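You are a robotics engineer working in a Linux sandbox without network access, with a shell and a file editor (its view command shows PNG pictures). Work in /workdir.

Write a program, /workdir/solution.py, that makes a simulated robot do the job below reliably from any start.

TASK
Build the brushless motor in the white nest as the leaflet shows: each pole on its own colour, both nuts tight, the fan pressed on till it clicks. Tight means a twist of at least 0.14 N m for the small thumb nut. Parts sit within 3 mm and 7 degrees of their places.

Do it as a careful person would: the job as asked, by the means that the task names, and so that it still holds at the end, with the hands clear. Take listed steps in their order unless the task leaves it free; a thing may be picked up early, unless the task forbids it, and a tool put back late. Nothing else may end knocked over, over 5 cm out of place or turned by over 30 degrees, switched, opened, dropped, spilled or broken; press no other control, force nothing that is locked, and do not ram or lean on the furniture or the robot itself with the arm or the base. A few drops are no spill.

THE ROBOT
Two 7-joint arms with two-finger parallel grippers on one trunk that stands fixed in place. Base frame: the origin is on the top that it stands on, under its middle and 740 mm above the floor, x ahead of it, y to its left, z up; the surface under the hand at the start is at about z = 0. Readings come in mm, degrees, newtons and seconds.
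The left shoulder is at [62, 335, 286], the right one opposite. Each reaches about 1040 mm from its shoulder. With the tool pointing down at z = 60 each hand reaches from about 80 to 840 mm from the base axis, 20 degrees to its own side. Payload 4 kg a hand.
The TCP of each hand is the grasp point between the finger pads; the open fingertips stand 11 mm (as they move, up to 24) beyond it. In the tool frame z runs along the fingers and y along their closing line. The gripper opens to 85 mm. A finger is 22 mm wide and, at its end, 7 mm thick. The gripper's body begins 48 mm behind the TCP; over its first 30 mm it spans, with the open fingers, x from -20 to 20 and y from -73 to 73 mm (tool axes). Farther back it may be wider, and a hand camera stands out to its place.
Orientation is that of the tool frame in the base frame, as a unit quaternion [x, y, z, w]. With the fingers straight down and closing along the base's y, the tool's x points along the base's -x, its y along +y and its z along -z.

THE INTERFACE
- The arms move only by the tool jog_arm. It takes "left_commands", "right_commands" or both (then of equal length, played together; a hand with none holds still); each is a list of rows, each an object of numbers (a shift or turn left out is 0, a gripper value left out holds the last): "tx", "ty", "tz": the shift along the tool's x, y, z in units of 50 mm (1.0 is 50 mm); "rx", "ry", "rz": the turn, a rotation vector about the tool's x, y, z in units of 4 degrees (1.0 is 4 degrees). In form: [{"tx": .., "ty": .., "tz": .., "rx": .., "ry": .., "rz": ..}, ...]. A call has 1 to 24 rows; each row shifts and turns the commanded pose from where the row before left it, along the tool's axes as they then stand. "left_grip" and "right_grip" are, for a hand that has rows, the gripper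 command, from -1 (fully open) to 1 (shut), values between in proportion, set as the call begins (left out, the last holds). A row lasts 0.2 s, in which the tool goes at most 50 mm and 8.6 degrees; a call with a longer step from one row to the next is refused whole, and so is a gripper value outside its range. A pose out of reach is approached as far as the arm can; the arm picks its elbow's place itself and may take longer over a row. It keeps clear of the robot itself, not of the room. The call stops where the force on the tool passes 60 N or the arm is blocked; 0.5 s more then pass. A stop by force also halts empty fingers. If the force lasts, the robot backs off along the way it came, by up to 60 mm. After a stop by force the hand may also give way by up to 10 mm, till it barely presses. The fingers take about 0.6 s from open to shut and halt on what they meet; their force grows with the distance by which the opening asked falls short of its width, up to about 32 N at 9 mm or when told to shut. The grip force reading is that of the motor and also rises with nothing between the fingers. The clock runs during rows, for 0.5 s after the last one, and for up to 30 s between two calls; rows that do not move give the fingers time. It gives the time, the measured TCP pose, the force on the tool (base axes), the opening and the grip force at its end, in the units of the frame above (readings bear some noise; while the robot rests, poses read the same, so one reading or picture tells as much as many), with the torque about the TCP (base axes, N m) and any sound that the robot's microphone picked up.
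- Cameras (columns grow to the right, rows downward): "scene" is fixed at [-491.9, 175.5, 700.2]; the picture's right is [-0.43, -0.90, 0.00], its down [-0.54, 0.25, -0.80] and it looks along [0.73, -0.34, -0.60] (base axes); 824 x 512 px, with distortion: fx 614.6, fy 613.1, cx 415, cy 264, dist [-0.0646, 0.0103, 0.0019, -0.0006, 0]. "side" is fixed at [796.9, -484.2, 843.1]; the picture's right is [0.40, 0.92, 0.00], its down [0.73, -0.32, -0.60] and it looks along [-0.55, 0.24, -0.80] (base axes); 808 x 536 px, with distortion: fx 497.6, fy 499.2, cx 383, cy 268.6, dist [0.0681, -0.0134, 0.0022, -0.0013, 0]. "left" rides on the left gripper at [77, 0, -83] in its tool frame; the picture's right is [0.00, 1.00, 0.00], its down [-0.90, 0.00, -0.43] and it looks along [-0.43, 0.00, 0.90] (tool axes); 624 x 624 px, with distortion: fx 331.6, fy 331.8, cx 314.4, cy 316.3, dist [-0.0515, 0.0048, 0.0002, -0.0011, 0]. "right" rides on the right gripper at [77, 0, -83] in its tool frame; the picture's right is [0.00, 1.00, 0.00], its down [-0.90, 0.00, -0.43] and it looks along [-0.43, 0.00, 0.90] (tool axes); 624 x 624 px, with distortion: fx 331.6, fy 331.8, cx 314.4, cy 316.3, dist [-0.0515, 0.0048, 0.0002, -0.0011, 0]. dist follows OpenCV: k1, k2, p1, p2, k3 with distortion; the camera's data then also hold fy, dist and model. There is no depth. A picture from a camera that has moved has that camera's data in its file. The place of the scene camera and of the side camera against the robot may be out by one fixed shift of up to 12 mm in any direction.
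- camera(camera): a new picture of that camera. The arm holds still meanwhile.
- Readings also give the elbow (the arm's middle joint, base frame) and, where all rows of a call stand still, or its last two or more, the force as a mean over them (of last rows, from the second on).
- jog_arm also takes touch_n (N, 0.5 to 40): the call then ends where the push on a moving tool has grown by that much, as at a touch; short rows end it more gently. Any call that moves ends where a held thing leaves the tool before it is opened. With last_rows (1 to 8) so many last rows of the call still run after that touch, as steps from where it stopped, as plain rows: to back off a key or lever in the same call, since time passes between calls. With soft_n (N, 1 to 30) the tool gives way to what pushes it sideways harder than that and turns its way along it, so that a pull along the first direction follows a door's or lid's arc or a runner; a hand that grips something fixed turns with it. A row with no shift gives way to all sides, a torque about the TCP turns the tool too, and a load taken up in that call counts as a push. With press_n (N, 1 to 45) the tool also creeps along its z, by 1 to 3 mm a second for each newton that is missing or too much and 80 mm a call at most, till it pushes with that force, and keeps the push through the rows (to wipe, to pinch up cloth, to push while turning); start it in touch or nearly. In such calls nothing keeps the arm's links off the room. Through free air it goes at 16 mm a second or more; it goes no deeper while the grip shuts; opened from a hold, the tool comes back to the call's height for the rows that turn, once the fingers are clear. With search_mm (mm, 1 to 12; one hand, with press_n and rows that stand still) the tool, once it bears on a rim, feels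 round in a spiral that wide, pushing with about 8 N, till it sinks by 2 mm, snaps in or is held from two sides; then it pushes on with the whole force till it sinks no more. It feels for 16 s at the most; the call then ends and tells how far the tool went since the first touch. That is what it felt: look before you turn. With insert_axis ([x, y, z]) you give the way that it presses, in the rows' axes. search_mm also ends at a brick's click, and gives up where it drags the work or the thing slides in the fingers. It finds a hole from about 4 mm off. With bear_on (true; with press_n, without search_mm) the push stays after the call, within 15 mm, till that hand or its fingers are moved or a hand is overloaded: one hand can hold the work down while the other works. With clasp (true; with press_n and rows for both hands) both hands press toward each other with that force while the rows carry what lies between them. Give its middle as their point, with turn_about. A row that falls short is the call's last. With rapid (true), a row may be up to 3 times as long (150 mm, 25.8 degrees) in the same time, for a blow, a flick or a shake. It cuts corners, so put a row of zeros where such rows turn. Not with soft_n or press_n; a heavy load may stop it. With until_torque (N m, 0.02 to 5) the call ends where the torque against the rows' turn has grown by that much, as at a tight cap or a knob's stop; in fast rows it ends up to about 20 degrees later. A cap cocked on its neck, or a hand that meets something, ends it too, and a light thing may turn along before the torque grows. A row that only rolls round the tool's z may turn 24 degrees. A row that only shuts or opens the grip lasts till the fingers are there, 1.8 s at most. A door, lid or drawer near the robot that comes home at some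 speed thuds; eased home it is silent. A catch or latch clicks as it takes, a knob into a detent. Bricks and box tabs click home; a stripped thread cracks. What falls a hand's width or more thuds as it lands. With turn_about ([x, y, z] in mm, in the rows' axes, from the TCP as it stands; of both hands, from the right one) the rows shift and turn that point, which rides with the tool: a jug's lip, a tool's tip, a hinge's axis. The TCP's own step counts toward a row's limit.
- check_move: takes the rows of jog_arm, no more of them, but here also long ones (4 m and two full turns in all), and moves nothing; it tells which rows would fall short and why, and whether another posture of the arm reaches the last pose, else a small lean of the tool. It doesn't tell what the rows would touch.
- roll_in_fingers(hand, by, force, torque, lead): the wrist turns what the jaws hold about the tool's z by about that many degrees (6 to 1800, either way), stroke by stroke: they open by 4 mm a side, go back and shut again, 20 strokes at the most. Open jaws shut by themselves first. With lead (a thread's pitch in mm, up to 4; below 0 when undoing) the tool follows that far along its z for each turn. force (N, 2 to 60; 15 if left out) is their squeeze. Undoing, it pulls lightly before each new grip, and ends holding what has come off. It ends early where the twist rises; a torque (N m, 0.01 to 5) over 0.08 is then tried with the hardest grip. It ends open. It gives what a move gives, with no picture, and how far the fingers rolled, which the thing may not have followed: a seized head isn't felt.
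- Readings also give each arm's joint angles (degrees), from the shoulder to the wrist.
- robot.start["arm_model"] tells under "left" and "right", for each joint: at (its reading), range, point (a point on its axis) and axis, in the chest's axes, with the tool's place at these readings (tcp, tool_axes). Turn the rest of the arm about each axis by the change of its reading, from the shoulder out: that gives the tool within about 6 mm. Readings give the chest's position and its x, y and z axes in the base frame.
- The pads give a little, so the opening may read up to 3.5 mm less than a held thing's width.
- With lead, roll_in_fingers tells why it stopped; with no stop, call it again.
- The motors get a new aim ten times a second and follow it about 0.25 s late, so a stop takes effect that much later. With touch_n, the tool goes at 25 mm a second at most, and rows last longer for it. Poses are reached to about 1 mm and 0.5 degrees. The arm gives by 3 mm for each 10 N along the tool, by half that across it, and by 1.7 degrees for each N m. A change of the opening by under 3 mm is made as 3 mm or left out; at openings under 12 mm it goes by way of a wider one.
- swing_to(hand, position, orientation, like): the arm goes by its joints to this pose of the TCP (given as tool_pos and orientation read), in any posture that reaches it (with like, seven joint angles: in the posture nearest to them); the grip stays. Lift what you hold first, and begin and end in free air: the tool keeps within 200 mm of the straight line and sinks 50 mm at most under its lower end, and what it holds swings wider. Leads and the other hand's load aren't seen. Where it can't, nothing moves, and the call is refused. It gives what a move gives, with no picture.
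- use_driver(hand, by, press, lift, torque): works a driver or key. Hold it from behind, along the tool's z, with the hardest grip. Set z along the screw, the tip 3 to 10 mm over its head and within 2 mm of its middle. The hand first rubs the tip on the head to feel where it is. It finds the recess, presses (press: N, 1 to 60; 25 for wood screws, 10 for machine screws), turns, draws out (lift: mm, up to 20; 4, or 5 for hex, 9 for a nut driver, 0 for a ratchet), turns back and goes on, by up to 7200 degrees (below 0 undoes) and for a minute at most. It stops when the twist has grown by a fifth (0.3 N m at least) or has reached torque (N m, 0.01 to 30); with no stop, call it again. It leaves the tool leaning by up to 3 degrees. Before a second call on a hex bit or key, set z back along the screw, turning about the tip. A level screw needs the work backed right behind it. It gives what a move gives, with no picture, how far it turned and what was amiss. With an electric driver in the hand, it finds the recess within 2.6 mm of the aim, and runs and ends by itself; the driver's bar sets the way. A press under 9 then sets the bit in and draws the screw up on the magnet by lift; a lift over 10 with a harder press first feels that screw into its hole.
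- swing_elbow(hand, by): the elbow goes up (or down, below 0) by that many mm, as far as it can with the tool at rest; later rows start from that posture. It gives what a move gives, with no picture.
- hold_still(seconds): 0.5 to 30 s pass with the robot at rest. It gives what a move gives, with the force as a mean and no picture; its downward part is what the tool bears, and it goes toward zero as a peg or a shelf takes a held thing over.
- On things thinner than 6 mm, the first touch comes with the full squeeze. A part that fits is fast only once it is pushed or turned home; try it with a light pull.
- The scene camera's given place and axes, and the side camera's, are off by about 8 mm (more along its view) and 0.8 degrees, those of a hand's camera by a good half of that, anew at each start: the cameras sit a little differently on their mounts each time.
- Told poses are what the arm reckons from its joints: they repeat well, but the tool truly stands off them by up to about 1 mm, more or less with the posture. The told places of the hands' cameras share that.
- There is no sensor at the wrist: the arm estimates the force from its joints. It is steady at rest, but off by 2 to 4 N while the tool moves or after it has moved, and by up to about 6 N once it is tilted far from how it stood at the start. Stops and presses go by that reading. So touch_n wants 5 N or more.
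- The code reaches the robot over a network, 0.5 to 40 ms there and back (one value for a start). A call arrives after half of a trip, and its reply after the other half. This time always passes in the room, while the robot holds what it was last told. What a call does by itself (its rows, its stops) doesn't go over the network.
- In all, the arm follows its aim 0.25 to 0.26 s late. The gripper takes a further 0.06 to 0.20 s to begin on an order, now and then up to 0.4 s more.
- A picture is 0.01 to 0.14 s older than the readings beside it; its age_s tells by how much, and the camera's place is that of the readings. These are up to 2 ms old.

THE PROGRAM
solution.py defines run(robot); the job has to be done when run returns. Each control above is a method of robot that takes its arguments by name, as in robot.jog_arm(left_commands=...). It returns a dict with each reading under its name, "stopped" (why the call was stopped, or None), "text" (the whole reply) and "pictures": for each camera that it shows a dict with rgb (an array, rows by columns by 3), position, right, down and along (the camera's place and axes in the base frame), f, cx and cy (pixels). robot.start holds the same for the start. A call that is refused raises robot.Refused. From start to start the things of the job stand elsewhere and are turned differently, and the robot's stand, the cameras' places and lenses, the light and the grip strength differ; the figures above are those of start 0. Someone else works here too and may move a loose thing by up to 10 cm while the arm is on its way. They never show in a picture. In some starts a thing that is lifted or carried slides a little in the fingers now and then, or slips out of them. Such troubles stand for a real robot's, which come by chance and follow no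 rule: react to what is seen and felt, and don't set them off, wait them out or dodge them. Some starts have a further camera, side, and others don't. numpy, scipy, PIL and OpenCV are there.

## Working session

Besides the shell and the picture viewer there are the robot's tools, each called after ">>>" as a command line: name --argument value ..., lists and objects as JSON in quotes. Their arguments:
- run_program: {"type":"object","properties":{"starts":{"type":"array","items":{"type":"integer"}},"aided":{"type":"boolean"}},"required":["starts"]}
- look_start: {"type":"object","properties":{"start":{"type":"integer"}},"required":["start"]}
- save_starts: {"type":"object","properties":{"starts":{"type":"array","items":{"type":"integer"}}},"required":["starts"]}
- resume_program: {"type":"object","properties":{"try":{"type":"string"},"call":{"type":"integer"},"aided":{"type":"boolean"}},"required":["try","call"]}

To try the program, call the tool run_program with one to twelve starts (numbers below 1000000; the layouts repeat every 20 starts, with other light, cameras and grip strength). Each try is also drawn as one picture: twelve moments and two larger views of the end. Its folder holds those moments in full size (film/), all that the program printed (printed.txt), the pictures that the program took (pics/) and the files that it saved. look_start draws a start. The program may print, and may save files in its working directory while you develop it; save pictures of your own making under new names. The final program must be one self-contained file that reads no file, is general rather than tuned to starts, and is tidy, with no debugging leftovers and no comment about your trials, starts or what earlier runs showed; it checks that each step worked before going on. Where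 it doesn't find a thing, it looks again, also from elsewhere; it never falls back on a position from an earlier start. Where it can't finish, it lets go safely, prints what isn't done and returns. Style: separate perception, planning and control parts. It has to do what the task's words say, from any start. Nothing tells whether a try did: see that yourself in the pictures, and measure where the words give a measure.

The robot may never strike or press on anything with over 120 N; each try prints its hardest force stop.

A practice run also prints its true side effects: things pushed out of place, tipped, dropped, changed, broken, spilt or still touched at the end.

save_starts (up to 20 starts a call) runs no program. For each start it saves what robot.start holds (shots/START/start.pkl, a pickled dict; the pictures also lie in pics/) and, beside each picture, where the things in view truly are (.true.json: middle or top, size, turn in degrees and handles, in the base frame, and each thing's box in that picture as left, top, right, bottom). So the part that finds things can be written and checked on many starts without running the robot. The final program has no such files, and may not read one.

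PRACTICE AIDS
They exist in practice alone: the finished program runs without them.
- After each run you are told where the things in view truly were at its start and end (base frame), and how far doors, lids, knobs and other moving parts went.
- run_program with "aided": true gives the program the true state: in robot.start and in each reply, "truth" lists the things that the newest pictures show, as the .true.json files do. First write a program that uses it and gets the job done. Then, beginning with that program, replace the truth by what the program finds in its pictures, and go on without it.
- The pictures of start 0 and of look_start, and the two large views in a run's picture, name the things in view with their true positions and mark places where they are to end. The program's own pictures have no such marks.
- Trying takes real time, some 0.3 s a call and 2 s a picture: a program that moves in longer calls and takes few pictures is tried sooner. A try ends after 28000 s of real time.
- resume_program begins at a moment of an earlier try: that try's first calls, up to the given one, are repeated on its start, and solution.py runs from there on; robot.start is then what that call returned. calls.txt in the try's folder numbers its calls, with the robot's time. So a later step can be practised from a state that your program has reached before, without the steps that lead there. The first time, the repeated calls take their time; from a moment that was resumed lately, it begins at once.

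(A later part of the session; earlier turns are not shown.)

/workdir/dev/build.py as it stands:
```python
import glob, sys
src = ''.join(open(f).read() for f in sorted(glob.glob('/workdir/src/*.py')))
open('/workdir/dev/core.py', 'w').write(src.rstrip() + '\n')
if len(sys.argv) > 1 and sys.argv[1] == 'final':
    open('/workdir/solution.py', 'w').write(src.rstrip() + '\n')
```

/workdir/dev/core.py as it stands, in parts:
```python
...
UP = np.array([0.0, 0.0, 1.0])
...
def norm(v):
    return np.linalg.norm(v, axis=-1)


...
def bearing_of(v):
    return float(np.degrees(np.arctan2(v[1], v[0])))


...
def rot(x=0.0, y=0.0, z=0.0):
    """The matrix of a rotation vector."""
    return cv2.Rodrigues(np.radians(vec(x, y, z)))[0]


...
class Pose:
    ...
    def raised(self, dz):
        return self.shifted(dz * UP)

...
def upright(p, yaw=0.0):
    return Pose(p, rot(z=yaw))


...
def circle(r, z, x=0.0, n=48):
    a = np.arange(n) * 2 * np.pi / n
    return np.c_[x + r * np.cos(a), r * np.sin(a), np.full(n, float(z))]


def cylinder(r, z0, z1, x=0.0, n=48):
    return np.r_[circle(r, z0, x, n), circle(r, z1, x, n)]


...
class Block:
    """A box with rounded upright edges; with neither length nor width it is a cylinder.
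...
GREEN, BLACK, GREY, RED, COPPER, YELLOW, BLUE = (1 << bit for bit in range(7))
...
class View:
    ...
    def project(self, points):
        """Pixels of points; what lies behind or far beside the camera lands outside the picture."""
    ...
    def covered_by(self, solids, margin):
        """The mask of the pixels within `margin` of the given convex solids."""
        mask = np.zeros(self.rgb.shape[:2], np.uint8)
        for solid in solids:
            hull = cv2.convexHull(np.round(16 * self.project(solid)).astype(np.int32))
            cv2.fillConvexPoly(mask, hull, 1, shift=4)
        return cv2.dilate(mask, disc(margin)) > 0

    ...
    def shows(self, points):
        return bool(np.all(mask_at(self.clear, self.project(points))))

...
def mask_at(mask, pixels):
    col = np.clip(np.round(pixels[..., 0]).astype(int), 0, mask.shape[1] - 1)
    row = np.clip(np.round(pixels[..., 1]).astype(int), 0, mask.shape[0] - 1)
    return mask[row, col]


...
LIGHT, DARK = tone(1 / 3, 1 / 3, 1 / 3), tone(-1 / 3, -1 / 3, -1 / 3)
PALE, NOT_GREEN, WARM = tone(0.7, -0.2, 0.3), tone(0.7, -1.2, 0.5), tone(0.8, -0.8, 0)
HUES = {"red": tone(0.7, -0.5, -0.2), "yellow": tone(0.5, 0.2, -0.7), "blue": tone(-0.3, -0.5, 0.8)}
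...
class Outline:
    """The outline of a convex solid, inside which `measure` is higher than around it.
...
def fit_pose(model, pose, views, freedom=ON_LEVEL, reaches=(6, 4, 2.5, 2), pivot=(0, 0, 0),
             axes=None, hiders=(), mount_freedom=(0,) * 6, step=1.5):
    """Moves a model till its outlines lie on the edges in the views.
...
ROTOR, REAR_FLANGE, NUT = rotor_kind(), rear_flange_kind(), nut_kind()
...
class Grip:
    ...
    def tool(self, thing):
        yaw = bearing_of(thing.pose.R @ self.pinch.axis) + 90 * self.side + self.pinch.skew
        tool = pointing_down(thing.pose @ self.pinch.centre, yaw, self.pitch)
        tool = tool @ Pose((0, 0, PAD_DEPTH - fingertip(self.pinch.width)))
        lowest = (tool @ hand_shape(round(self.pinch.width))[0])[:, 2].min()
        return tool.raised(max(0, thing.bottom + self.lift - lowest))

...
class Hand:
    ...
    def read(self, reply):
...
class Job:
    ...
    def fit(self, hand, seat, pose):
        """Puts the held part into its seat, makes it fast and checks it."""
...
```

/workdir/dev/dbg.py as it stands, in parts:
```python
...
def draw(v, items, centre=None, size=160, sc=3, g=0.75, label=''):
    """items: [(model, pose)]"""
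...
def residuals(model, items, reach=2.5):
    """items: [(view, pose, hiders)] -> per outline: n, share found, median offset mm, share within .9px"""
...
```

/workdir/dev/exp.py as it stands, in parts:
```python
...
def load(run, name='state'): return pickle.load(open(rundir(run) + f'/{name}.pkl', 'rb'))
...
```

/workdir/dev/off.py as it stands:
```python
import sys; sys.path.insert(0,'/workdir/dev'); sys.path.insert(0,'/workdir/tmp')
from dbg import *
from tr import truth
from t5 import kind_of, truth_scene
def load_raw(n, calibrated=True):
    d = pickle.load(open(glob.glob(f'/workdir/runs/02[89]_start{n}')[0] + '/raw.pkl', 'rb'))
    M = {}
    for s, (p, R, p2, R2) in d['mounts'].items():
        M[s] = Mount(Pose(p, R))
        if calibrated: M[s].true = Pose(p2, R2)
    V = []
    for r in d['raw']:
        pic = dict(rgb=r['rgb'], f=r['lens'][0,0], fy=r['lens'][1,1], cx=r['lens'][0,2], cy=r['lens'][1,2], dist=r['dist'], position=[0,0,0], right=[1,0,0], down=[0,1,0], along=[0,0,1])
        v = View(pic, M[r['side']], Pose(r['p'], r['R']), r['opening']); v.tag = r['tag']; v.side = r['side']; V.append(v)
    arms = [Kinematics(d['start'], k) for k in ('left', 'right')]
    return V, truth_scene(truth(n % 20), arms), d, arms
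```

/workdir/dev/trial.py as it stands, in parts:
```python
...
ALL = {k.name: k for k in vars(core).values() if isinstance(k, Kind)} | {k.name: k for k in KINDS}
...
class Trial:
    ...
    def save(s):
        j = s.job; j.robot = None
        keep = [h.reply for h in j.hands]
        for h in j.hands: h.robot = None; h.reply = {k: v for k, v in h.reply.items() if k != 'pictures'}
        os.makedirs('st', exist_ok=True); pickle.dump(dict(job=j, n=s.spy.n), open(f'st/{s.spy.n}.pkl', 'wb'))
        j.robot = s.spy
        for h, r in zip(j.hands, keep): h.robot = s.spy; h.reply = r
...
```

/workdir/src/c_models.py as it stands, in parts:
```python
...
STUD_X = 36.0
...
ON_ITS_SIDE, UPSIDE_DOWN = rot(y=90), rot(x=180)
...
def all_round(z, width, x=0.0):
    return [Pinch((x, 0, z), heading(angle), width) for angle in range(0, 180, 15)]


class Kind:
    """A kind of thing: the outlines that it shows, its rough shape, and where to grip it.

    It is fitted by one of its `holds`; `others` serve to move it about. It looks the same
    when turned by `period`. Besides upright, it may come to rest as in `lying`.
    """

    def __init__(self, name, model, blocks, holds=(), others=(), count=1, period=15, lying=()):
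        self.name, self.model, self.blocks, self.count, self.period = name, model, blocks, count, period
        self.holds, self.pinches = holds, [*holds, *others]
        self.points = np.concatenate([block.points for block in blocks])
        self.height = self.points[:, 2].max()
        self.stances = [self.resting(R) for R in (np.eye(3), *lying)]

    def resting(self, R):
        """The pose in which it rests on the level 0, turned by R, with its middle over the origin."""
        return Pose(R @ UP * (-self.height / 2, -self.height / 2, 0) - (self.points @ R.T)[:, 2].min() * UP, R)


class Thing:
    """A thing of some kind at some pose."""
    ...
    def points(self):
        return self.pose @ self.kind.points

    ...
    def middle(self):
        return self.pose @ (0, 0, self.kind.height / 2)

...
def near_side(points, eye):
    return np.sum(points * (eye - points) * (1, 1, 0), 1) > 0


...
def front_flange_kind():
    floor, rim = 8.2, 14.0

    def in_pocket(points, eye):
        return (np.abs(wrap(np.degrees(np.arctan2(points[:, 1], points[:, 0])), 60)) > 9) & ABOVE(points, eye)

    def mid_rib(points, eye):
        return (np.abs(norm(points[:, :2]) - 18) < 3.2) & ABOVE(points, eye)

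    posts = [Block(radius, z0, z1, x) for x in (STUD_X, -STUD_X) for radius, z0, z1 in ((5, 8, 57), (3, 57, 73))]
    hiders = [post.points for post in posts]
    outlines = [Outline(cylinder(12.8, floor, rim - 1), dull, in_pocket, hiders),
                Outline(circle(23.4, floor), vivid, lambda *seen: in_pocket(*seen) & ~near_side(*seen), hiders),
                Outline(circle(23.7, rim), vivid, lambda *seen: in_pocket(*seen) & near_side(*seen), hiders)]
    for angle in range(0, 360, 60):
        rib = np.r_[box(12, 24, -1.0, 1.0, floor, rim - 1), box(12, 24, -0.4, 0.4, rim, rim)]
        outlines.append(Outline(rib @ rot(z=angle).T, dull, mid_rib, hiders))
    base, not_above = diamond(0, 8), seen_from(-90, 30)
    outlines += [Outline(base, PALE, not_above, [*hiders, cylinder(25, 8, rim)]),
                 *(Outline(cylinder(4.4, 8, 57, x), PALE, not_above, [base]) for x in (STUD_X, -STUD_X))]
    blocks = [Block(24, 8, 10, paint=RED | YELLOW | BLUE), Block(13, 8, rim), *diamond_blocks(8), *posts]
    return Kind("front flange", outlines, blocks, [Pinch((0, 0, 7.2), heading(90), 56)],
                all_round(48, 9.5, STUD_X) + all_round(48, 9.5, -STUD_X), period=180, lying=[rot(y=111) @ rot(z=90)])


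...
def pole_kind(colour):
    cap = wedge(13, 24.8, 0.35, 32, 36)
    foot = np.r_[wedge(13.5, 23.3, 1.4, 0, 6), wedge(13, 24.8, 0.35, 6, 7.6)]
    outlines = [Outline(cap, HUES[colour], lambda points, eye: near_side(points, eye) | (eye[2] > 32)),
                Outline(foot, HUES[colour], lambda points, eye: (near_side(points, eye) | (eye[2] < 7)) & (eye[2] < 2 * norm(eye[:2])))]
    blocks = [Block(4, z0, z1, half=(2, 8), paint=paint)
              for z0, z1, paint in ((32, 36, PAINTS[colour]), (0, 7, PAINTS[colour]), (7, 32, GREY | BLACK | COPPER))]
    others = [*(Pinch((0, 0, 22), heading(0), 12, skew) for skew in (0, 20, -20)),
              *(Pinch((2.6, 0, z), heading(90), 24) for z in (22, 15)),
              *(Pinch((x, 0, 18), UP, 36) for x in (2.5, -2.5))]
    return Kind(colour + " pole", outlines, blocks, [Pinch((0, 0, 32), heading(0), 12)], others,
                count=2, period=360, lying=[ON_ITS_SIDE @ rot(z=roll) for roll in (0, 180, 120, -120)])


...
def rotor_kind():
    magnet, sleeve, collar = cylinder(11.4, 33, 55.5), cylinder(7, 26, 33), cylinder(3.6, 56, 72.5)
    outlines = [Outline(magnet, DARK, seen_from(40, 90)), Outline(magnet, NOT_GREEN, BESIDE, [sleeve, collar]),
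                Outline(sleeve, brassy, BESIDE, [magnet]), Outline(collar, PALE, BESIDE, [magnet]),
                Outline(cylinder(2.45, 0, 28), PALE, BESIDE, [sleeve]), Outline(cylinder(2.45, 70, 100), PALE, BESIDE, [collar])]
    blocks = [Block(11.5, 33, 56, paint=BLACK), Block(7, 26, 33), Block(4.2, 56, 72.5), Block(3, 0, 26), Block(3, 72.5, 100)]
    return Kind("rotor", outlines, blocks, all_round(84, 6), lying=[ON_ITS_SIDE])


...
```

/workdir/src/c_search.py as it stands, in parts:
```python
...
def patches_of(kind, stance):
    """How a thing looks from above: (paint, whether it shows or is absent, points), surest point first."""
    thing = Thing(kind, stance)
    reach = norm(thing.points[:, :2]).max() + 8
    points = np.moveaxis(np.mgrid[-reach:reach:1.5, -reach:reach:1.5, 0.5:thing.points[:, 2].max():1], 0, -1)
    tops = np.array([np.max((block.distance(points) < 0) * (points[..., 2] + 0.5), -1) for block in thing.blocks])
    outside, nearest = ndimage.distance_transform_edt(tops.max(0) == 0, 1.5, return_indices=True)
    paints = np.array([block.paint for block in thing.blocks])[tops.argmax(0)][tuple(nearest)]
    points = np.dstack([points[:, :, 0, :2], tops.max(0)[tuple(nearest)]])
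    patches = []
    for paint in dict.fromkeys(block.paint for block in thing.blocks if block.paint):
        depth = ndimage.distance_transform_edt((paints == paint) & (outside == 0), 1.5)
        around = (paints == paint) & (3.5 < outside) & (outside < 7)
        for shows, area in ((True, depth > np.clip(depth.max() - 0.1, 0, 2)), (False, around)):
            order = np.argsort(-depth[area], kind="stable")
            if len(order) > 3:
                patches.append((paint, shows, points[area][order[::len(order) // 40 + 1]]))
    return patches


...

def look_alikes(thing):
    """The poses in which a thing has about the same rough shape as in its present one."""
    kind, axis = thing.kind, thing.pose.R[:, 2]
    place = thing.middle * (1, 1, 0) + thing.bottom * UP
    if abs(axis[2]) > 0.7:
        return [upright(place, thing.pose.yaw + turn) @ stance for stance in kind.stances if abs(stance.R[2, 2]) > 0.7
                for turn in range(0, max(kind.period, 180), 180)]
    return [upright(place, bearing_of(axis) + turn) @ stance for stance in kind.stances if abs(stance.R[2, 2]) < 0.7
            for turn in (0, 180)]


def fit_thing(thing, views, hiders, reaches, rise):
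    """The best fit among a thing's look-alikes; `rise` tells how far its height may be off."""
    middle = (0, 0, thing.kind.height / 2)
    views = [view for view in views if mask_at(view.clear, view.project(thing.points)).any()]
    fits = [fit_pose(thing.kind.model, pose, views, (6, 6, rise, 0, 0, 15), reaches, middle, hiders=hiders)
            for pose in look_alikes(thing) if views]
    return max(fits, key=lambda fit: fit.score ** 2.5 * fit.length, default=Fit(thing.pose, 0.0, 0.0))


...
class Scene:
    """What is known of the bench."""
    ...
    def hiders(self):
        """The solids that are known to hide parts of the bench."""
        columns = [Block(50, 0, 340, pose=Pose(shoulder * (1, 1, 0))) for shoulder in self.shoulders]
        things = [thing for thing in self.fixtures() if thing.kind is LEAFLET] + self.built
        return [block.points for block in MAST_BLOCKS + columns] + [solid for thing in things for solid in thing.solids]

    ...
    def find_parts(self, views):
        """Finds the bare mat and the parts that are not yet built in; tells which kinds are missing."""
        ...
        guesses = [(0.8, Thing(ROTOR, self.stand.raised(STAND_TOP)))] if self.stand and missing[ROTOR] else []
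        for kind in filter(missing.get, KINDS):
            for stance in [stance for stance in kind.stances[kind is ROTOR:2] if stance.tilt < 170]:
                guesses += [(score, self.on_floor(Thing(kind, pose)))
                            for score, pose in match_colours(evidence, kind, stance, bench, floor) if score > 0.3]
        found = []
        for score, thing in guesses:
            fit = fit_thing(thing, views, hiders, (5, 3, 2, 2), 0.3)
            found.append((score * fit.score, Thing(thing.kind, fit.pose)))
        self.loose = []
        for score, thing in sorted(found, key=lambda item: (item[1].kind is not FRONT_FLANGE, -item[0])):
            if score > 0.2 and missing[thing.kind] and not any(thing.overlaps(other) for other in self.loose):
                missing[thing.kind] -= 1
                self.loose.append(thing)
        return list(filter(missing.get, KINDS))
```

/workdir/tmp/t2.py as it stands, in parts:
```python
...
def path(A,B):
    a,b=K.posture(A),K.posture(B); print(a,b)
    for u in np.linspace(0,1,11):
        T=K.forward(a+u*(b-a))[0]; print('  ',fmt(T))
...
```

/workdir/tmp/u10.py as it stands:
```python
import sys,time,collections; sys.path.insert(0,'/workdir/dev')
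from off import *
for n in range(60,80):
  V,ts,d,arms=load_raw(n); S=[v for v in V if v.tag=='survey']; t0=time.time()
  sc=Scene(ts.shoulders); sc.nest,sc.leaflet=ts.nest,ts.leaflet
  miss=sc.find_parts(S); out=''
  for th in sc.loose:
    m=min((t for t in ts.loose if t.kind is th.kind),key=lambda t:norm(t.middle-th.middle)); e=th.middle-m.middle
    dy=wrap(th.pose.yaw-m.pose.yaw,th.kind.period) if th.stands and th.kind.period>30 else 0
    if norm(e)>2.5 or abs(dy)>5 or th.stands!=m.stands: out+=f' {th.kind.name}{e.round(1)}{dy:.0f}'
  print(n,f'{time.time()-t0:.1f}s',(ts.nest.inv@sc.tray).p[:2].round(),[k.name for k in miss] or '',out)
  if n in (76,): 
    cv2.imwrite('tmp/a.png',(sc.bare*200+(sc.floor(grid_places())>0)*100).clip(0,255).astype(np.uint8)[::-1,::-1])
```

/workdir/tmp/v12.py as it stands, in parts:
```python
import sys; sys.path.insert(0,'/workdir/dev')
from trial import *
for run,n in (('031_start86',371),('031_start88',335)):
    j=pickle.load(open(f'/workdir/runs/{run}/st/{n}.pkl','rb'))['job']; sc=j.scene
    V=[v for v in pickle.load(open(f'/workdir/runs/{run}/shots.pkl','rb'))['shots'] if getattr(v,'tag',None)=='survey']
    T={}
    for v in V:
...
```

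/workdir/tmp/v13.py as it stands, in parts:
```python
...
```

```bash
cd /workdir && python3 - <<'EOF'
p='src/c_search.py'; s=open(p).read()
s=s.replace("            if len(order) > 3:\n","            if len(order) > 3 and np.count_nonzero(depth) > 20:\n")
open(p,'w').write(s)
p='src/c_models.py'; s=open(p).read()
s=s.replace("Outline(cylinder(4.4, 8, 57, x), PALE","Outline(cylinder(3.6, 8, 57, x), PALE")
open(p,'w').write(s)
EOF
python3 dev/build.py; python3 tmp/v13.py
```

```text
[(4, True, 40), (4, False, 40)]
0.71 [602. 352.  16.] 4 0.2
0.65 [314. 616.  16.] -7 0.07
0.63 [412. 178.  16.] 4 0.16
0.63 [252. 558.  16.] -94 0.14
0.49032258064516127 [268.28 629.82  15.56] 166.97672988080018 9: n257 f0.47 ok0.41 -0.12 | 10: n183 f0.97 ok0.55 -0.82 | 11: n180 f0.93 ok0.51 -1.02
```

View /workdir/tmp/a.png

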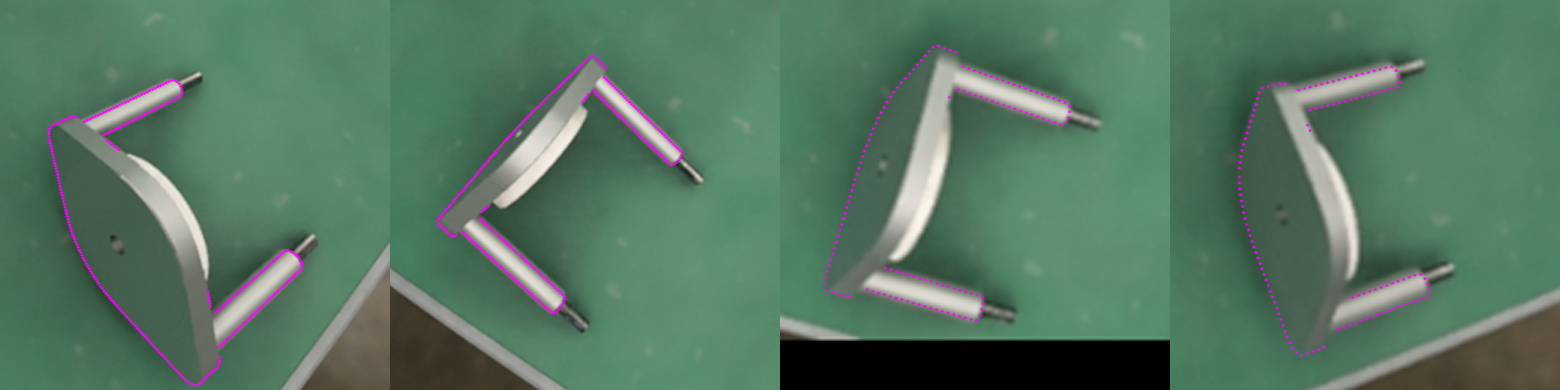

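```bash
cd /workdir && python3 - <<'EOF'
p='src/c_models.py'; s=open(p).read()
s=s.replace('''    outlines += [Outline(base, PALE, not_above, [*hiders, cylinder(25, 8, rim)]),
                 *(Outline(cylinder(3.6, 8, 57, x), PALE, not_above, [base]) for x in (STUD_X, -STUD_X))]
''','''    outlines += [Outline(solid, PALE, not_above, [base])
                 for solid in (cylinder(24.5, 8, rim), cylinder(3.1, 8, 57, STUD_X), cylinder(3.1, 8, 57, -STUD_X))]
''')
s=s.replace("posts = [Block(radius, z0, z1, x) for x in (STUD_X, -STUD_X) for radius, z0, z1 in ((5, 8, 57), (3, 57, 73))]","posts = [Block(radius, z0, z1, x, paint=paint) for x in (STUD_X, -STUD_X)\n             for radius, z0, z1, paint in ((5, 8, 57, GREY), (3, 57, 73, 0))]")
open(p,'w').write(s)
EOF
python3 dev/build.py; python3 tmp/v13.py; python3 tmp/v12.py | grep "missing\|front\|nut"; python3 tmp/u10.py
```

```text
[(4, True, 40), (4, False, 40)]
0.72 [258. 630.  16.] 160 0.81
0.57 [600. 352.  16.] 7 0.06
0.52 [308.  74.  16.] -171 0.14
0.51 [412. 174.  16.] -3 0.09
0.815677966101695 [268.18 629.78  15.79] 166.92872493213318 9: n114 f1.00 ok0.97 +0.04 | 10: n180 f0.99 ok0.79 -0.47 | 11: n176 f0.94 ok0.73 -0.51
031_start86 missing [] 17
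   front flange [107.3 -22.2  37. ] 0 
   thumb nut [ 478.4 -208.7    6.4] 0 
   thumb nut [ 192.1 -258.2    9.9] 90 -149
031_start88 missing [] 12
   front flange [268.2 629.8  15.8] 111 167
   thumb nut [176.1  23.7   6.9] 180 
   thumb nut [490.8 260.1   6.7] 0 
60 11.7s [-193.  -21.]   red pole[3.2 1.6 0.1]-3 thumb nut[3.  0.3 0.1]0 fan[ 1.3  4.5 -0.1]0
61 12.5s [-191.  -20.]  
62 11.6s [-192.  -19.]   blue pole[-0.4 -0.6  0.1]-7
63 12.4s [-190.  -20.]  
64 12.2s [-193.  -21.]   yellow pole[ 1.4 -2.4  0.2]-0 fan[ 4.7  2.2 -0. ]0
65 10.2s [-192.  -20.]  
66 13.7s [-192.  -18.]  
67 11.2s [-191.  -19.]  
68 11.0s [-191.  -19.]  
69 11.5s [-191.  -20.] ['thumb nut'] 
70 11.2s [-192.  -18.]   front flange[-2.4 -3.1 -0.2]-1 fan[-2.9 -2.5  0.1]0 yellow pole[-2.4 -0.8 -0.2]1 rotor[-1.3 -2.3  0.1]0
71 13.9s [-190.  -20.] ['housing']  yellow pole[ 2.3 -1.1  0.3]1 blue pole[ 0.2 -0.3  0.2]-5
72 13.1s [-190.  -19.]  
73 14.0s [-191.  -19.]   fan[ 3.1 -5.6 -0. ]0 red pole[-0.3  0.7  0. ]6
74 13.2s [-191.  -18.]   red pole[-3.4  1.3  0.3]-0 blue pole[-3.9  0.3  0. ]-0 thumb nut[-2.2 -1.5 -0.1]0 connection ring[-3.  -0.2  0.2]0
75 10.8s [-190.  -20.]   yellow pole[-0.2  1.  -0.1]6 yellow pole[ 0.2 -0.5  0.1]-177 rotor[-1.9 -2.2 -0. ]0
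76 13.7s [-192.  -20.]   thumb nut[-1.   3.1  3.3]0
77 14.3s [-192.  -19.]   thumb nut[-2.1 -2.8  3.3]0
78 10.6s [-192.  -19.]  
79 13.5s [-191.  -20.]  
```

```bash
cd /workdir && python3 - <<'EOF'
p='src/c_search.py'; s=open(p).read()
a=s.index("def look_alikes"); b=s.index("def fit_thing")
s=s[:a]+'''def look_alikes(thing):
    """The poses in which a thing has about the same rough shape as in its present one."""
    kind, axis = thing.kind, thing.pose.R[:, 2]
    place = thing.middle * (1, 1, 0) + thing.bottom * UP
    poses = []
    for stance in kind.stances:
        on_end = abs(stance.R[2, 2]) > 0.7
        if on_end and (abs(axis[2]) > 0.7 or kind is NUT):
            poses += [upright(place, thing.pose.yaw + turn) @ stance for turn in range(0, max(kind.period, 180), 180)]
        elif not on_end and abs(axis[2]) <= 0.7:
            poses += [upright(place, bearing_of(axis) + turn) @ stance for turn in range(0, 360, 45 if kind is NUT else 180)]
    return poses


'''+s[b:]
s=s.replace("found.append((score * fit.score, Thing(thing.kind, fit.pose)))","found.append((score * fit.score * (1 if fit.pose.tilt < 6 else 0.85), Thing(thing.kind, fit.pose)))")
open(p,'w').write(s)
EOF
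python3 dev/build.py
cat > tmp/v14.py <<'EOF'
import sys; sys.path.insert(0,'/workdir/dev')
from trial import *
import collections
for run in sys.argv[1:]:
    d=pickle.load(open(f'/workdir/runs/{run}/shots.pkl','rb')); G=collections.defaultdict(list)
    for f in d['fits']:
        if f['who'] in ('fit_thing','<listcomp>') and 'pole' in f['name']: G[f['n']].append(f)
    print(run,[' '.join(f"{f['score']:.2f}/{f['length']:.0f}" for f in sorted(g,key=lambda f:-f['score'])[:2]) for g in G.values()])
EOF
python3 tmp/v14.py 030_start81 030_start84
cat > tmp/v15.py <<'EOF'
import sys; sys.path.insert(0,'/workdir/dev')
from off import *
for n,name in ((69,'thumb nut'),(71,'housing'),(76,'thumb nut'),(77,'thumb nut')):
  V,ts,d,arms=load_raw(n); S=[v for v in V if v.tag=='survey']
  sc=Scene(ts.shoulders); sc.nest,sc.leaflet=ts.nest,ts.leaflet
  miss=sc.find_parts(S)
  for t in ts.loose:
    if t.kind.name==name:
      m=min((q for q in sc.loose if q.kind is t.kind),key=lambda q:norm(q.middle-t.middle),default=None)
      f=fit_thing(t,S,sc.hiders(),(5,3,2,2),.3)
      print(n,name,t.middle.round(),'views',sum(v.shows(t.points) and not mask_at(v.covered_by(sc.hiders(),2),v.project(t.middle)) for v in S),'found',m and (m.middle.round(),round(m.pose.tilt)),'fit',round(f.score,2),round(f.pose.tilt))
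EOF
python3 tmp/v15.py
```

```text
030_start81 ['1.00/114 0.54/114', '1.00/114 0.51/114', '0.99/116 0.51/116', '1.00/114 0.59/114', '1.00/114 0.54/114', '1.00/116 0.51/114', '0.73/164 0.50/184', '0.64/160 0.58/165', '0.97/117 0.47/116', '0.99/114 0.54/114']
030_start84 ['0.97/117 0.57/118', '1.00/118 0.48/118', '1.00/117 0.49/117', '0.99/117 0.54/117', '0.97/118 0.52/118', '0.71/164 0.48/186', '0.94/118 0.56/118', '0.88/117 0.54/117']
69 thumb nut [ 164. -271.    6.] views 2 found (array([ 165., -271.,    6.]), 0) fit 0.68 0
69 thumb nut [ 199. -362.    6.] views 1 found (array([ 165., -271.,    6.]), 0) fit 0.57 0
71 housing [171. 333.  24.] views 0 found None fit 0.76 0
76 thumb nut [42. 63.  6.] views 5 found (array([41., 64.,  7.]), 0) fit 0.57 0
76 thumb nut [108.  91.   6.] views 5 found (array([108.,  92.,   7.]), 0) fit 0.66 0
77 thumb nut [ 105. -172.    6.] views 3 found (array([ 104., -173.,    7.]), 0) fit 0.58 0
77 thumb nut [ 406. -252.    6.] views 6 found (array([ 407., -253.,    7.]), 0) fit 0.68 0
```

```bash
cd /workdir && cat > tmp/v16.py <<'EOF'
import sys; sys.path.insert(0,'/workdir/dev')
from trial import *
ims=[]
for run in sys.argv[1:]:
    d=pickle.load(open(f'/workdir/runs/{run}/shots.pkl','rb')); S={v.n:v for v in d['shots']}; best={}
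    for f in d['fits']:
        if 'pole' in f['name'] and f['who']!='check_seat' and (f['n'] not in best or f['score']>best[f['n']]['score']): best[f['n']]=f
    up=0
    for n,f in best.items():
        v=S[n]; k=ALL[f['name']]; t=Thing(k,f['pose'])
        lying=abs(f['pose'].R[:,2]@v.tool.R[:,2])<0.9
        if not lying:
            up+=1
            if up not in (2,3): continue
        print(n,f['who'][:7],round(f['score'],2),residuals(k.model,[(v,f['pose'])]))
        ims.append(draw(v,[(k.model,f['pose'])],centre=t.middle,size=130,sc=2.4,label=f"{n} {f['who'][:7]}"))
save(ims[:20],5)
EOF
python3 tmp/v16.py 030_start81 030_start84
```

```text
100 measure 0.56 0: n39 f0.97 ok0.97 +0.00 | 1: n43 f0.53 ok0.16 -0.83
103 measure 0.54 0: n39 f1.00 ok1.00 -0.02 | 1: n43 f0.72 ok0.12 -0.51
262 fit_thi 0.73 0: n82 f1.00 ok0.80 -0.01 | 1: n26 f0.96 ok0.54 -0.38
269 measure 0.19 0: n96 f0.54 ok0.17 -0.05 | 1: n34 f0.91 ok0.26 -0.05
275 measure 0.17 0: n96 f0.47 ok0.15 -0.01 | 1: n34 f0.71 ok0.21 -0.16
323 fit_thi 0.64 0: n82 f0.99 ok0.66 +0.00 | 1: n25 f0.96 ok0.60 -0.36
330 measure 0.33 0: n93 f0.75 ok0.32 +0.06
334 measure 0.17 0: n101 f0.46 ok0.16 -0.21
102 measure 0.59 0: n37 f1.00 ok0.95 -0.14 | 1: n43 f0.63 ok0.33 -0.38
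106 measure 0.65 0: n37 f1.00 ok0.95 -0.05 | 1: n43 f0.79 ok0.40 -0.03
213 fit_thi 0.71 0: n83 f0.99 ok0.92 -0.03 | 1: n26 f0.62 ok0.00 -0.94
220 measure 0.31 0: n98 f0.55 ok0.28 -0.06 | 1: n34 f0.88 ok0.41 -0.11
224 measure 0.24 0: n102 f0.57 ok0.24 +0.01 | 1: n34 f0.88 ok0.26 +0.02
```

View /workdir/tmp/a.png

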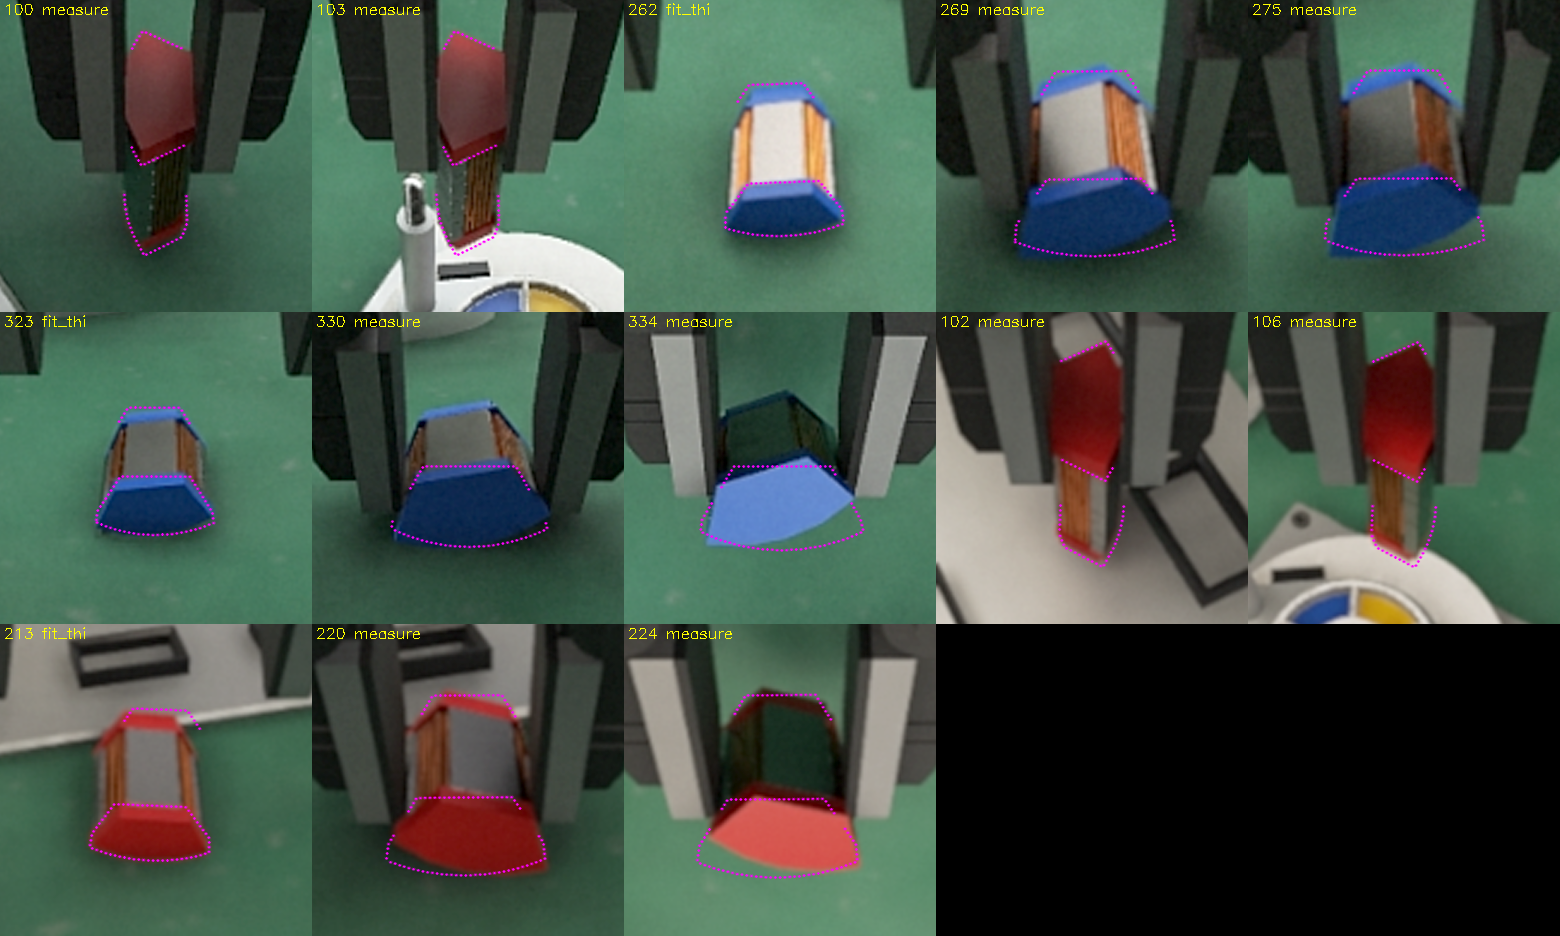

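```bash
cd /workdir && grep "^60[5-9] \|^61[0-9] \|^62[0-2] " runs/030_start81/moves.txt | cut -c1-130 | sed 's/jog_a//; s/stopped in row.*/STOP/'; echo;  grep "^47[0-9] \|^48[0-9] \|^49[0-2] " runs/030_start81/moves.txt | cut -c1-130| sed 's/jog_a//; s/stopped in row.*/STOP/'; grep -h "pushed" runs/030_start8?/log.txt
```

```text
605  l {'touch_n': 6.0} at [299.3 -49.2 127.9] F [-0.7 -1.5  1.9] w 43.5 t 1270.8 STOP
606  l  at [299.3 -49.3 127.9] F [-0.9 -1.4  1.4] w 43.5 t 1271.5  
607  l {'left_grip': -0.16} at [299.3 -49.3 127.9] F [-1.  -1.2  1. ] w 50.0 t 1272.9  
608  l  at [299.3 -49.5 155.2] F [-0.5  1.4  0.4] w 50.0 t 1273.8  
609  l {'left_grip': 1.0} at [299.  -48.9 154.5] F [-1.   1.3 -0.4] w 0.0 t 1275.1  
610  l  at [299.  -49.  153.1] F [0.1 1.3 0. ] w 0.0 t 1275.8  
611  l  at [298.7 -48.9 152.1] F [0.2 2.  0. ] w 0.0 t 1276.5  
612  l  at [298.4 -49.4 150.7] F [1.  1.9 0.2] w 0.0 t 1277.2  
613  l {'touch_n': 6.0} at [299.  -49.1 143.6] F [-0.5  1.6  2.1] w 0.0 t 1279.1 STOP
614  l  at [299.  -49.8 143.3] F [-1.2  2.2  8. ] w 0.0 t 1279.8  
615  l  at [299.  -50.3 143.2] F [-0.5  3.  15.1] w 0.0 t 1280.5  
616  l  at [299.5 -50.2 143. ] F [-1.8  3.9 20.4] w 0.0 t 1281.2  
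617  l  at [299.5 -50.  142.1] F [-2.2  5.8 24.9] w 0.0 t 1281.9  snap
618  l  at [299.6 -50.  142. ] F [-3.   7.3 32. ] w 0.0 t 1282.6  
619  l  at [299.6 -49.9 141.9] F [-4.4  8.  38.7] w 0.0 t 1283.3  
620  l  at [299.6 -50.  141.9] F [-4.   9.5 41.2] w 0.0 t 1284.0  
621  l  at [299.6 -50.  141.9] F [-4.5 10.3 44.6] w 0.0 t 1284.7  
622  l  at [299.  -49.6 142. ] F [-0.5  3.3 19.3] w 0.0 t 1285.4  

470  r  at [300.1 -50.  122.3] F [-0.3  0.2 22.9] w 21.3 t 745.2  
471  r  at [300.2 -49.9 122.2] F [-1.2 -0.6 22.4] w 21.3 t 745.9  
472  r {'right_grip': 0.36} at [300.  -49.9 122.1] F [ 0.8 -0.7  0.2] w 27.2 t 747.3  
473  r  at [299.  -52.1 139.9] F [-0.2 -0.1 -1.7] w 27.2 t 748.2  
474  r {'right_grip': 0.76} at [298.9 -52.1 139.5] F [-0.7 -1.  -1.3] w 10.1 t 749.3  
475  r  at [300.3 -50.7 139.4] F [-1.1 -1.7 -1.3] w 10.1 t 750.0  
476  r  at [299.6 -49.6 139.5] F [ 0.1 -1.8  1.3] w 10.1 t 750.7  
477  r  at [300.4 -49.5 139.1] F [-0.6 -2.2  5.5] w 10.1 t 751.4  
478  r {'touch_n': 6.0} at [300.  -49.9 139. ] F [-0.8 -1.2 -0.6] w 10.1 t 752.8 STOP
479  r  at [300.2 -49.7 138.9] F [-0.9 -1.6  5.7] w 10.1 t 753.5  
480  r  at [300.5 -49.3 138.9] F [-1.5 -2.7 14.3] w 10.1 t 754.1  
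481  r  at [301.  -49.  138.7] F [-1.9 -2.4 20.7] w 10.1 t 754.9  
482  r  at [300.5 -49.3 135.1] F [-0.4 -0.9 23.5] w 10.1 t 755.5  
483  r  at [299.9 -49.8 132. ] F [-0.2 -2.  22.4] w 10.1 t 756.2  
484  r  at [299.7 -50.1 128.2] F [ 0.7 -1.6 22.2] w 10.1 t 757.0  
485  r  at [299.7 -49.9 124.8] F [-0.2 -2.3 23.4] w 10.1 t 757.7  
486  r  at [299.9 -50.1 121.3] F [-1.4 -1.4 23.1] w 10.1 t 758.4  
487  r  at [299.9 -49.9 117.8] F [-0.4 -1.7 23. ] w 10.1 t 759.1  
488  r  at [299.9 -49.9 117.4] F [-1.4 -2.6 29.3] w 10.1 t 759.8  
489  r  at [300.1 -49.8 117.4] F [-2.6 -4.6 38.5] w 10.4 t 760.5  
490  r  at [300.2 -49.6 117.3] F [-3.7 -5.4 45.1] w 10.4 t 761.2  
491  r  at [300.2 -49.6 117.3] F [-3.7 -5.6 49.7] w 10.4 t 761.9  
492  r  at [298.  -51.7 129.8] F [ 1.1 -0.4 -1.7] w 10.1 t 763.0  
    470 pushed [ 0.1 -0.1 10.6] F[-0.  0. 23.]
    491 pushed [ 0.4  0.4 -0.2] F[-4. -6. 50.]
    621 pushed [ 0.6 -0.7 -0.9] F[-4. 10. 45.]
    377 pushed [0.  0.1 7.1] F[ 1. -1. 22.]
    399 pushed [ 0.3 -0.4 -1.5] F[-5.  4. 50.]
```

```bash
cd /workdir && python3 - <<'EOF'
p='src/c_models.py'; s=open(p).read()
s=s.replace('''    It is fitted by one of its `holds`; `others` serve to move it about. It looks the same
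    when turned by `period`. Besides upright, it may come to rest as in `lying`.
    """

    def __init__(self, name, model, blocks, holds=(), others=(), count=1, period=15, lying=()):
        self.name, self.model, self.blocks, self.count, self.period = name, model, blocks, count, period
''','''    It is fitted by one of its `holds`; `others` serve to move it about. It looks the same
    when turned by `period`. Besides upright, it may come to rest as in `lying`. Where its
    outlines are hidden once it is built in, `top` gives those that still show.
    """

    def __init__(self, name, model, blocks, holds=(), others=(), count=1, period=15, lying=(), top=None):
        self.name, self.model, self.blocks, self.count, self.period = name, model, blocks, count, period
        self.top = top or model
''')
s=s.replace("(near_side(points, eye) | (eye[2] < 7)) & (eye[2] < 2 * norm(eye[:2])))]","(near_side(points, eye) | (eye[2] < 7)) & (eye[2] < 1.2 * norm(eye[:2])))]")
s=s.replace("count=2, period=360, lying=[ON_ITS_SIDE @ rot(z=roll) for roll in (0, 180, 120, -120)])",
 "count=2, period=360, lying=[*(ON_ITS_SIDE @ rot(z=roll) for roll in (0, 180, 120, -120)), UPSIDE_DOWN],\n                top=[Outline(cap, HUES[colour], lambda points, _: points[:, 2] > 35.9)])")
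s=s.replace('all_round(84, 6), lying=[ON_ITS_SIDE])','all_round(84, 6), lying=[ON_ITS_SIDE], top=[Outline(circle(2.6, 100), LIGHT)])')
open(p,'w').write(s)
EOF
python3 dev/build.py
cat > tmp/v17.py <<'EOF'
import sys; sys.path.insert(0,'/workdir/dev')
from trial import *
for run in sys.argv[1:]:
    d=pickle.load(open(f'/workdir/runs/{run}/shots.pkl','rb')); S={v.n:v for v in d['shots']}
    F=[f for f in d['fits'] if f['who']=='check_seat']
    for i,f in enumerate(F):
        v=S[f['n']]; k=ALL[f['name']]; A=upright((0,0,0),v.tool.yaw).R
        def T(pose,v=v):
            g=fit_pose(k.top,pose,[v],(2,2,0.3,0,0,3)); return f"{((g.pose.p-pose.p)@A).round(1)[:2]} s{g.score:.2f} l{g.length:.0f}"
        print(f['name'][:12].ljust(12),T(f['start']),'| 5 low:',T(f['start'].raised(-5)),'| absent:',T(f['start'],S[F[i-1]['n']]) if i else '')
EOF
python3 tmp/v17.py 030_start81 030_start84
```

```text
front flange [-1.   0.3] s0.84 l336 | 5 low: [1.2 0.2] s0.91 l324 | absent: 
red pole     [0.1 0.3] s1.00 l63 | 5 low: [3.2 0.1] s1.00 l62 | absent: [0. 0.] s0.00 l60
yellow pole  [-0.5  0.7] s1.00 l69 | 5 low: [2.7 0.6] s1.00 l66 | absent: [0. 0.] s0.00 l30
blue pole    [0.5 0.2] s1.00 l69 | 5 low: [3.6 0.2] s1.00 l66 | absent: [0. 0.] s0.00 l46
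yellow pole  [-0.1 -0.8] s1.00 l63 | 5 low: [ 3.  -1.1] s0.98 l63 | absent: [-0.2  1.6] s0.30 l66
red pole     [0.2 0.6] s1.00 l69 | 5 low: [3.4 0.6] s1.00 l66 | absent: [0. 0.] s0.00 l46
blue pole    [-0.4 -0.2] s1.00 l69 | 5 low: [ 2.7 -0.2] s0.98 l62 | absent: [0. 0.] s0.00 l36
rotor        [-0.5  0.3] s0.70 l34 | 5 low: [3.1 0.1] s0.64 l33 | absent: [0. 0.] s0.00 l0
connection r [-0.1  0.1] s0.74 l507 | 5 low: [3.2 0. ] s0.49 l492 | absent: [-0.5 -2.4] s0.28 l490
housing      [-0.2  0.1] s0.91 l369 | 5 low: [1.1 0.4] s0.59 l358 | absent: [3.8 1.5] s0.30 l366
bearing      [-1.3  0.2] s0.79 l147 | 5 low: [1.6 0. ] s0.79 l142 | absent: [-1.1 -0.1] s0.21 l172
rear flange  [-0.6  0.1] s0.78 l526 | 5 low: [ 0.7 -0. ] s0.43 l513 | absent: [-0.8  0. ] s0.24 l429
thumb nut    [-0.3 -0.2] s0.54 l184 | 5 low: [ 2.1 -0.3] s0.94 l177 | absent: [1.8 1.2] s0.09 l153
thumb nut    [-0.7  0.4] s0.78 l184 | 5 low: [2.2 0.3] s0.89 l178 | absent: [0. 0.] s0.00 l56
fan          [-1.1 -0.9] s0.80 l129 | 5 low: [ 0.8 -1.2] s0.81 l128 | absent: [0. 0.] s0.00 l122
front flange [-0.2  0.1] s0.72 l344 | 5 low: [1.9 0.2] s0.79 l328 | absent: 
red pole     [-0.6  0.5] s1.00 l66 | 5 low: [2.4 0.7] s1.00 l63 | absent: [ 1.5 -1.4] s0.22 l68
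yellow pole  [ 0.  -0.2] s1.00 l70 | 5 low: [ 3.  -0.1] s1.00 l69 | absent: [-2. -1.] s0.34 l48
blue pole    [0.1 0.4] s1.00 l64 | 5 low: [3.1 0.6] s1.00 l63 | absent: [0. 0.] s0.00 l30
yellow pole  [-1. -1.] s1.00 l72 | 5 low: [ 1.9 -0.9] s0.93 l69 | absent: [ 0.3 -0.1] s0.20 l68
blue pole    [ 1.  -1.2] s1.00 l70 | 5 low: [ 4.  -1.2] s0.93 l68 | absent: [0. 0.] s0.00 l28
red pole     [-0.9 -0.1] s1.00 l46 | 5 low: [1.9 0.2] s1.00 l44 | absent: [-0.2  1.4] s0.42 l28
rotor        [-0.5 -0.4] s0.29 l36 | 5 low: [0.7 0.1] s0.48 l34 | absent: [0. 0.] s0.00 l0
connection r [-0.  -0.1] s0.71 l520 | 5 low: [ 2.9 -0.1] s0.52 l504 | absent: [ 3.  -2.3] s0.32 l482
housing      [-0.7 -0.1] s0.93 l370 | 5 low: [2.5 0.2] s0.35 l362 | absent: [-2.5 -2.2] s0.27 l369
bearing      [-0.4 -0.5] s0.55 l142 | 5 low: [ 2.5 -0.2] s0.53 l140 | absent: [-1.1  0.6] s0.22 l178
rear flange  [-0.4 -0. ] s0.70 l542 | 5 low: [ 2.8 -0.9] s0.34 l524 | absent: [-0.3  0.4] s0.13 l448
thumb nut    [-0.2  0.1] s0.91 l184 | 5 low: [2.4 0.1] s0.53 l177 | absent: [0. 0.] s0.00 l152
```

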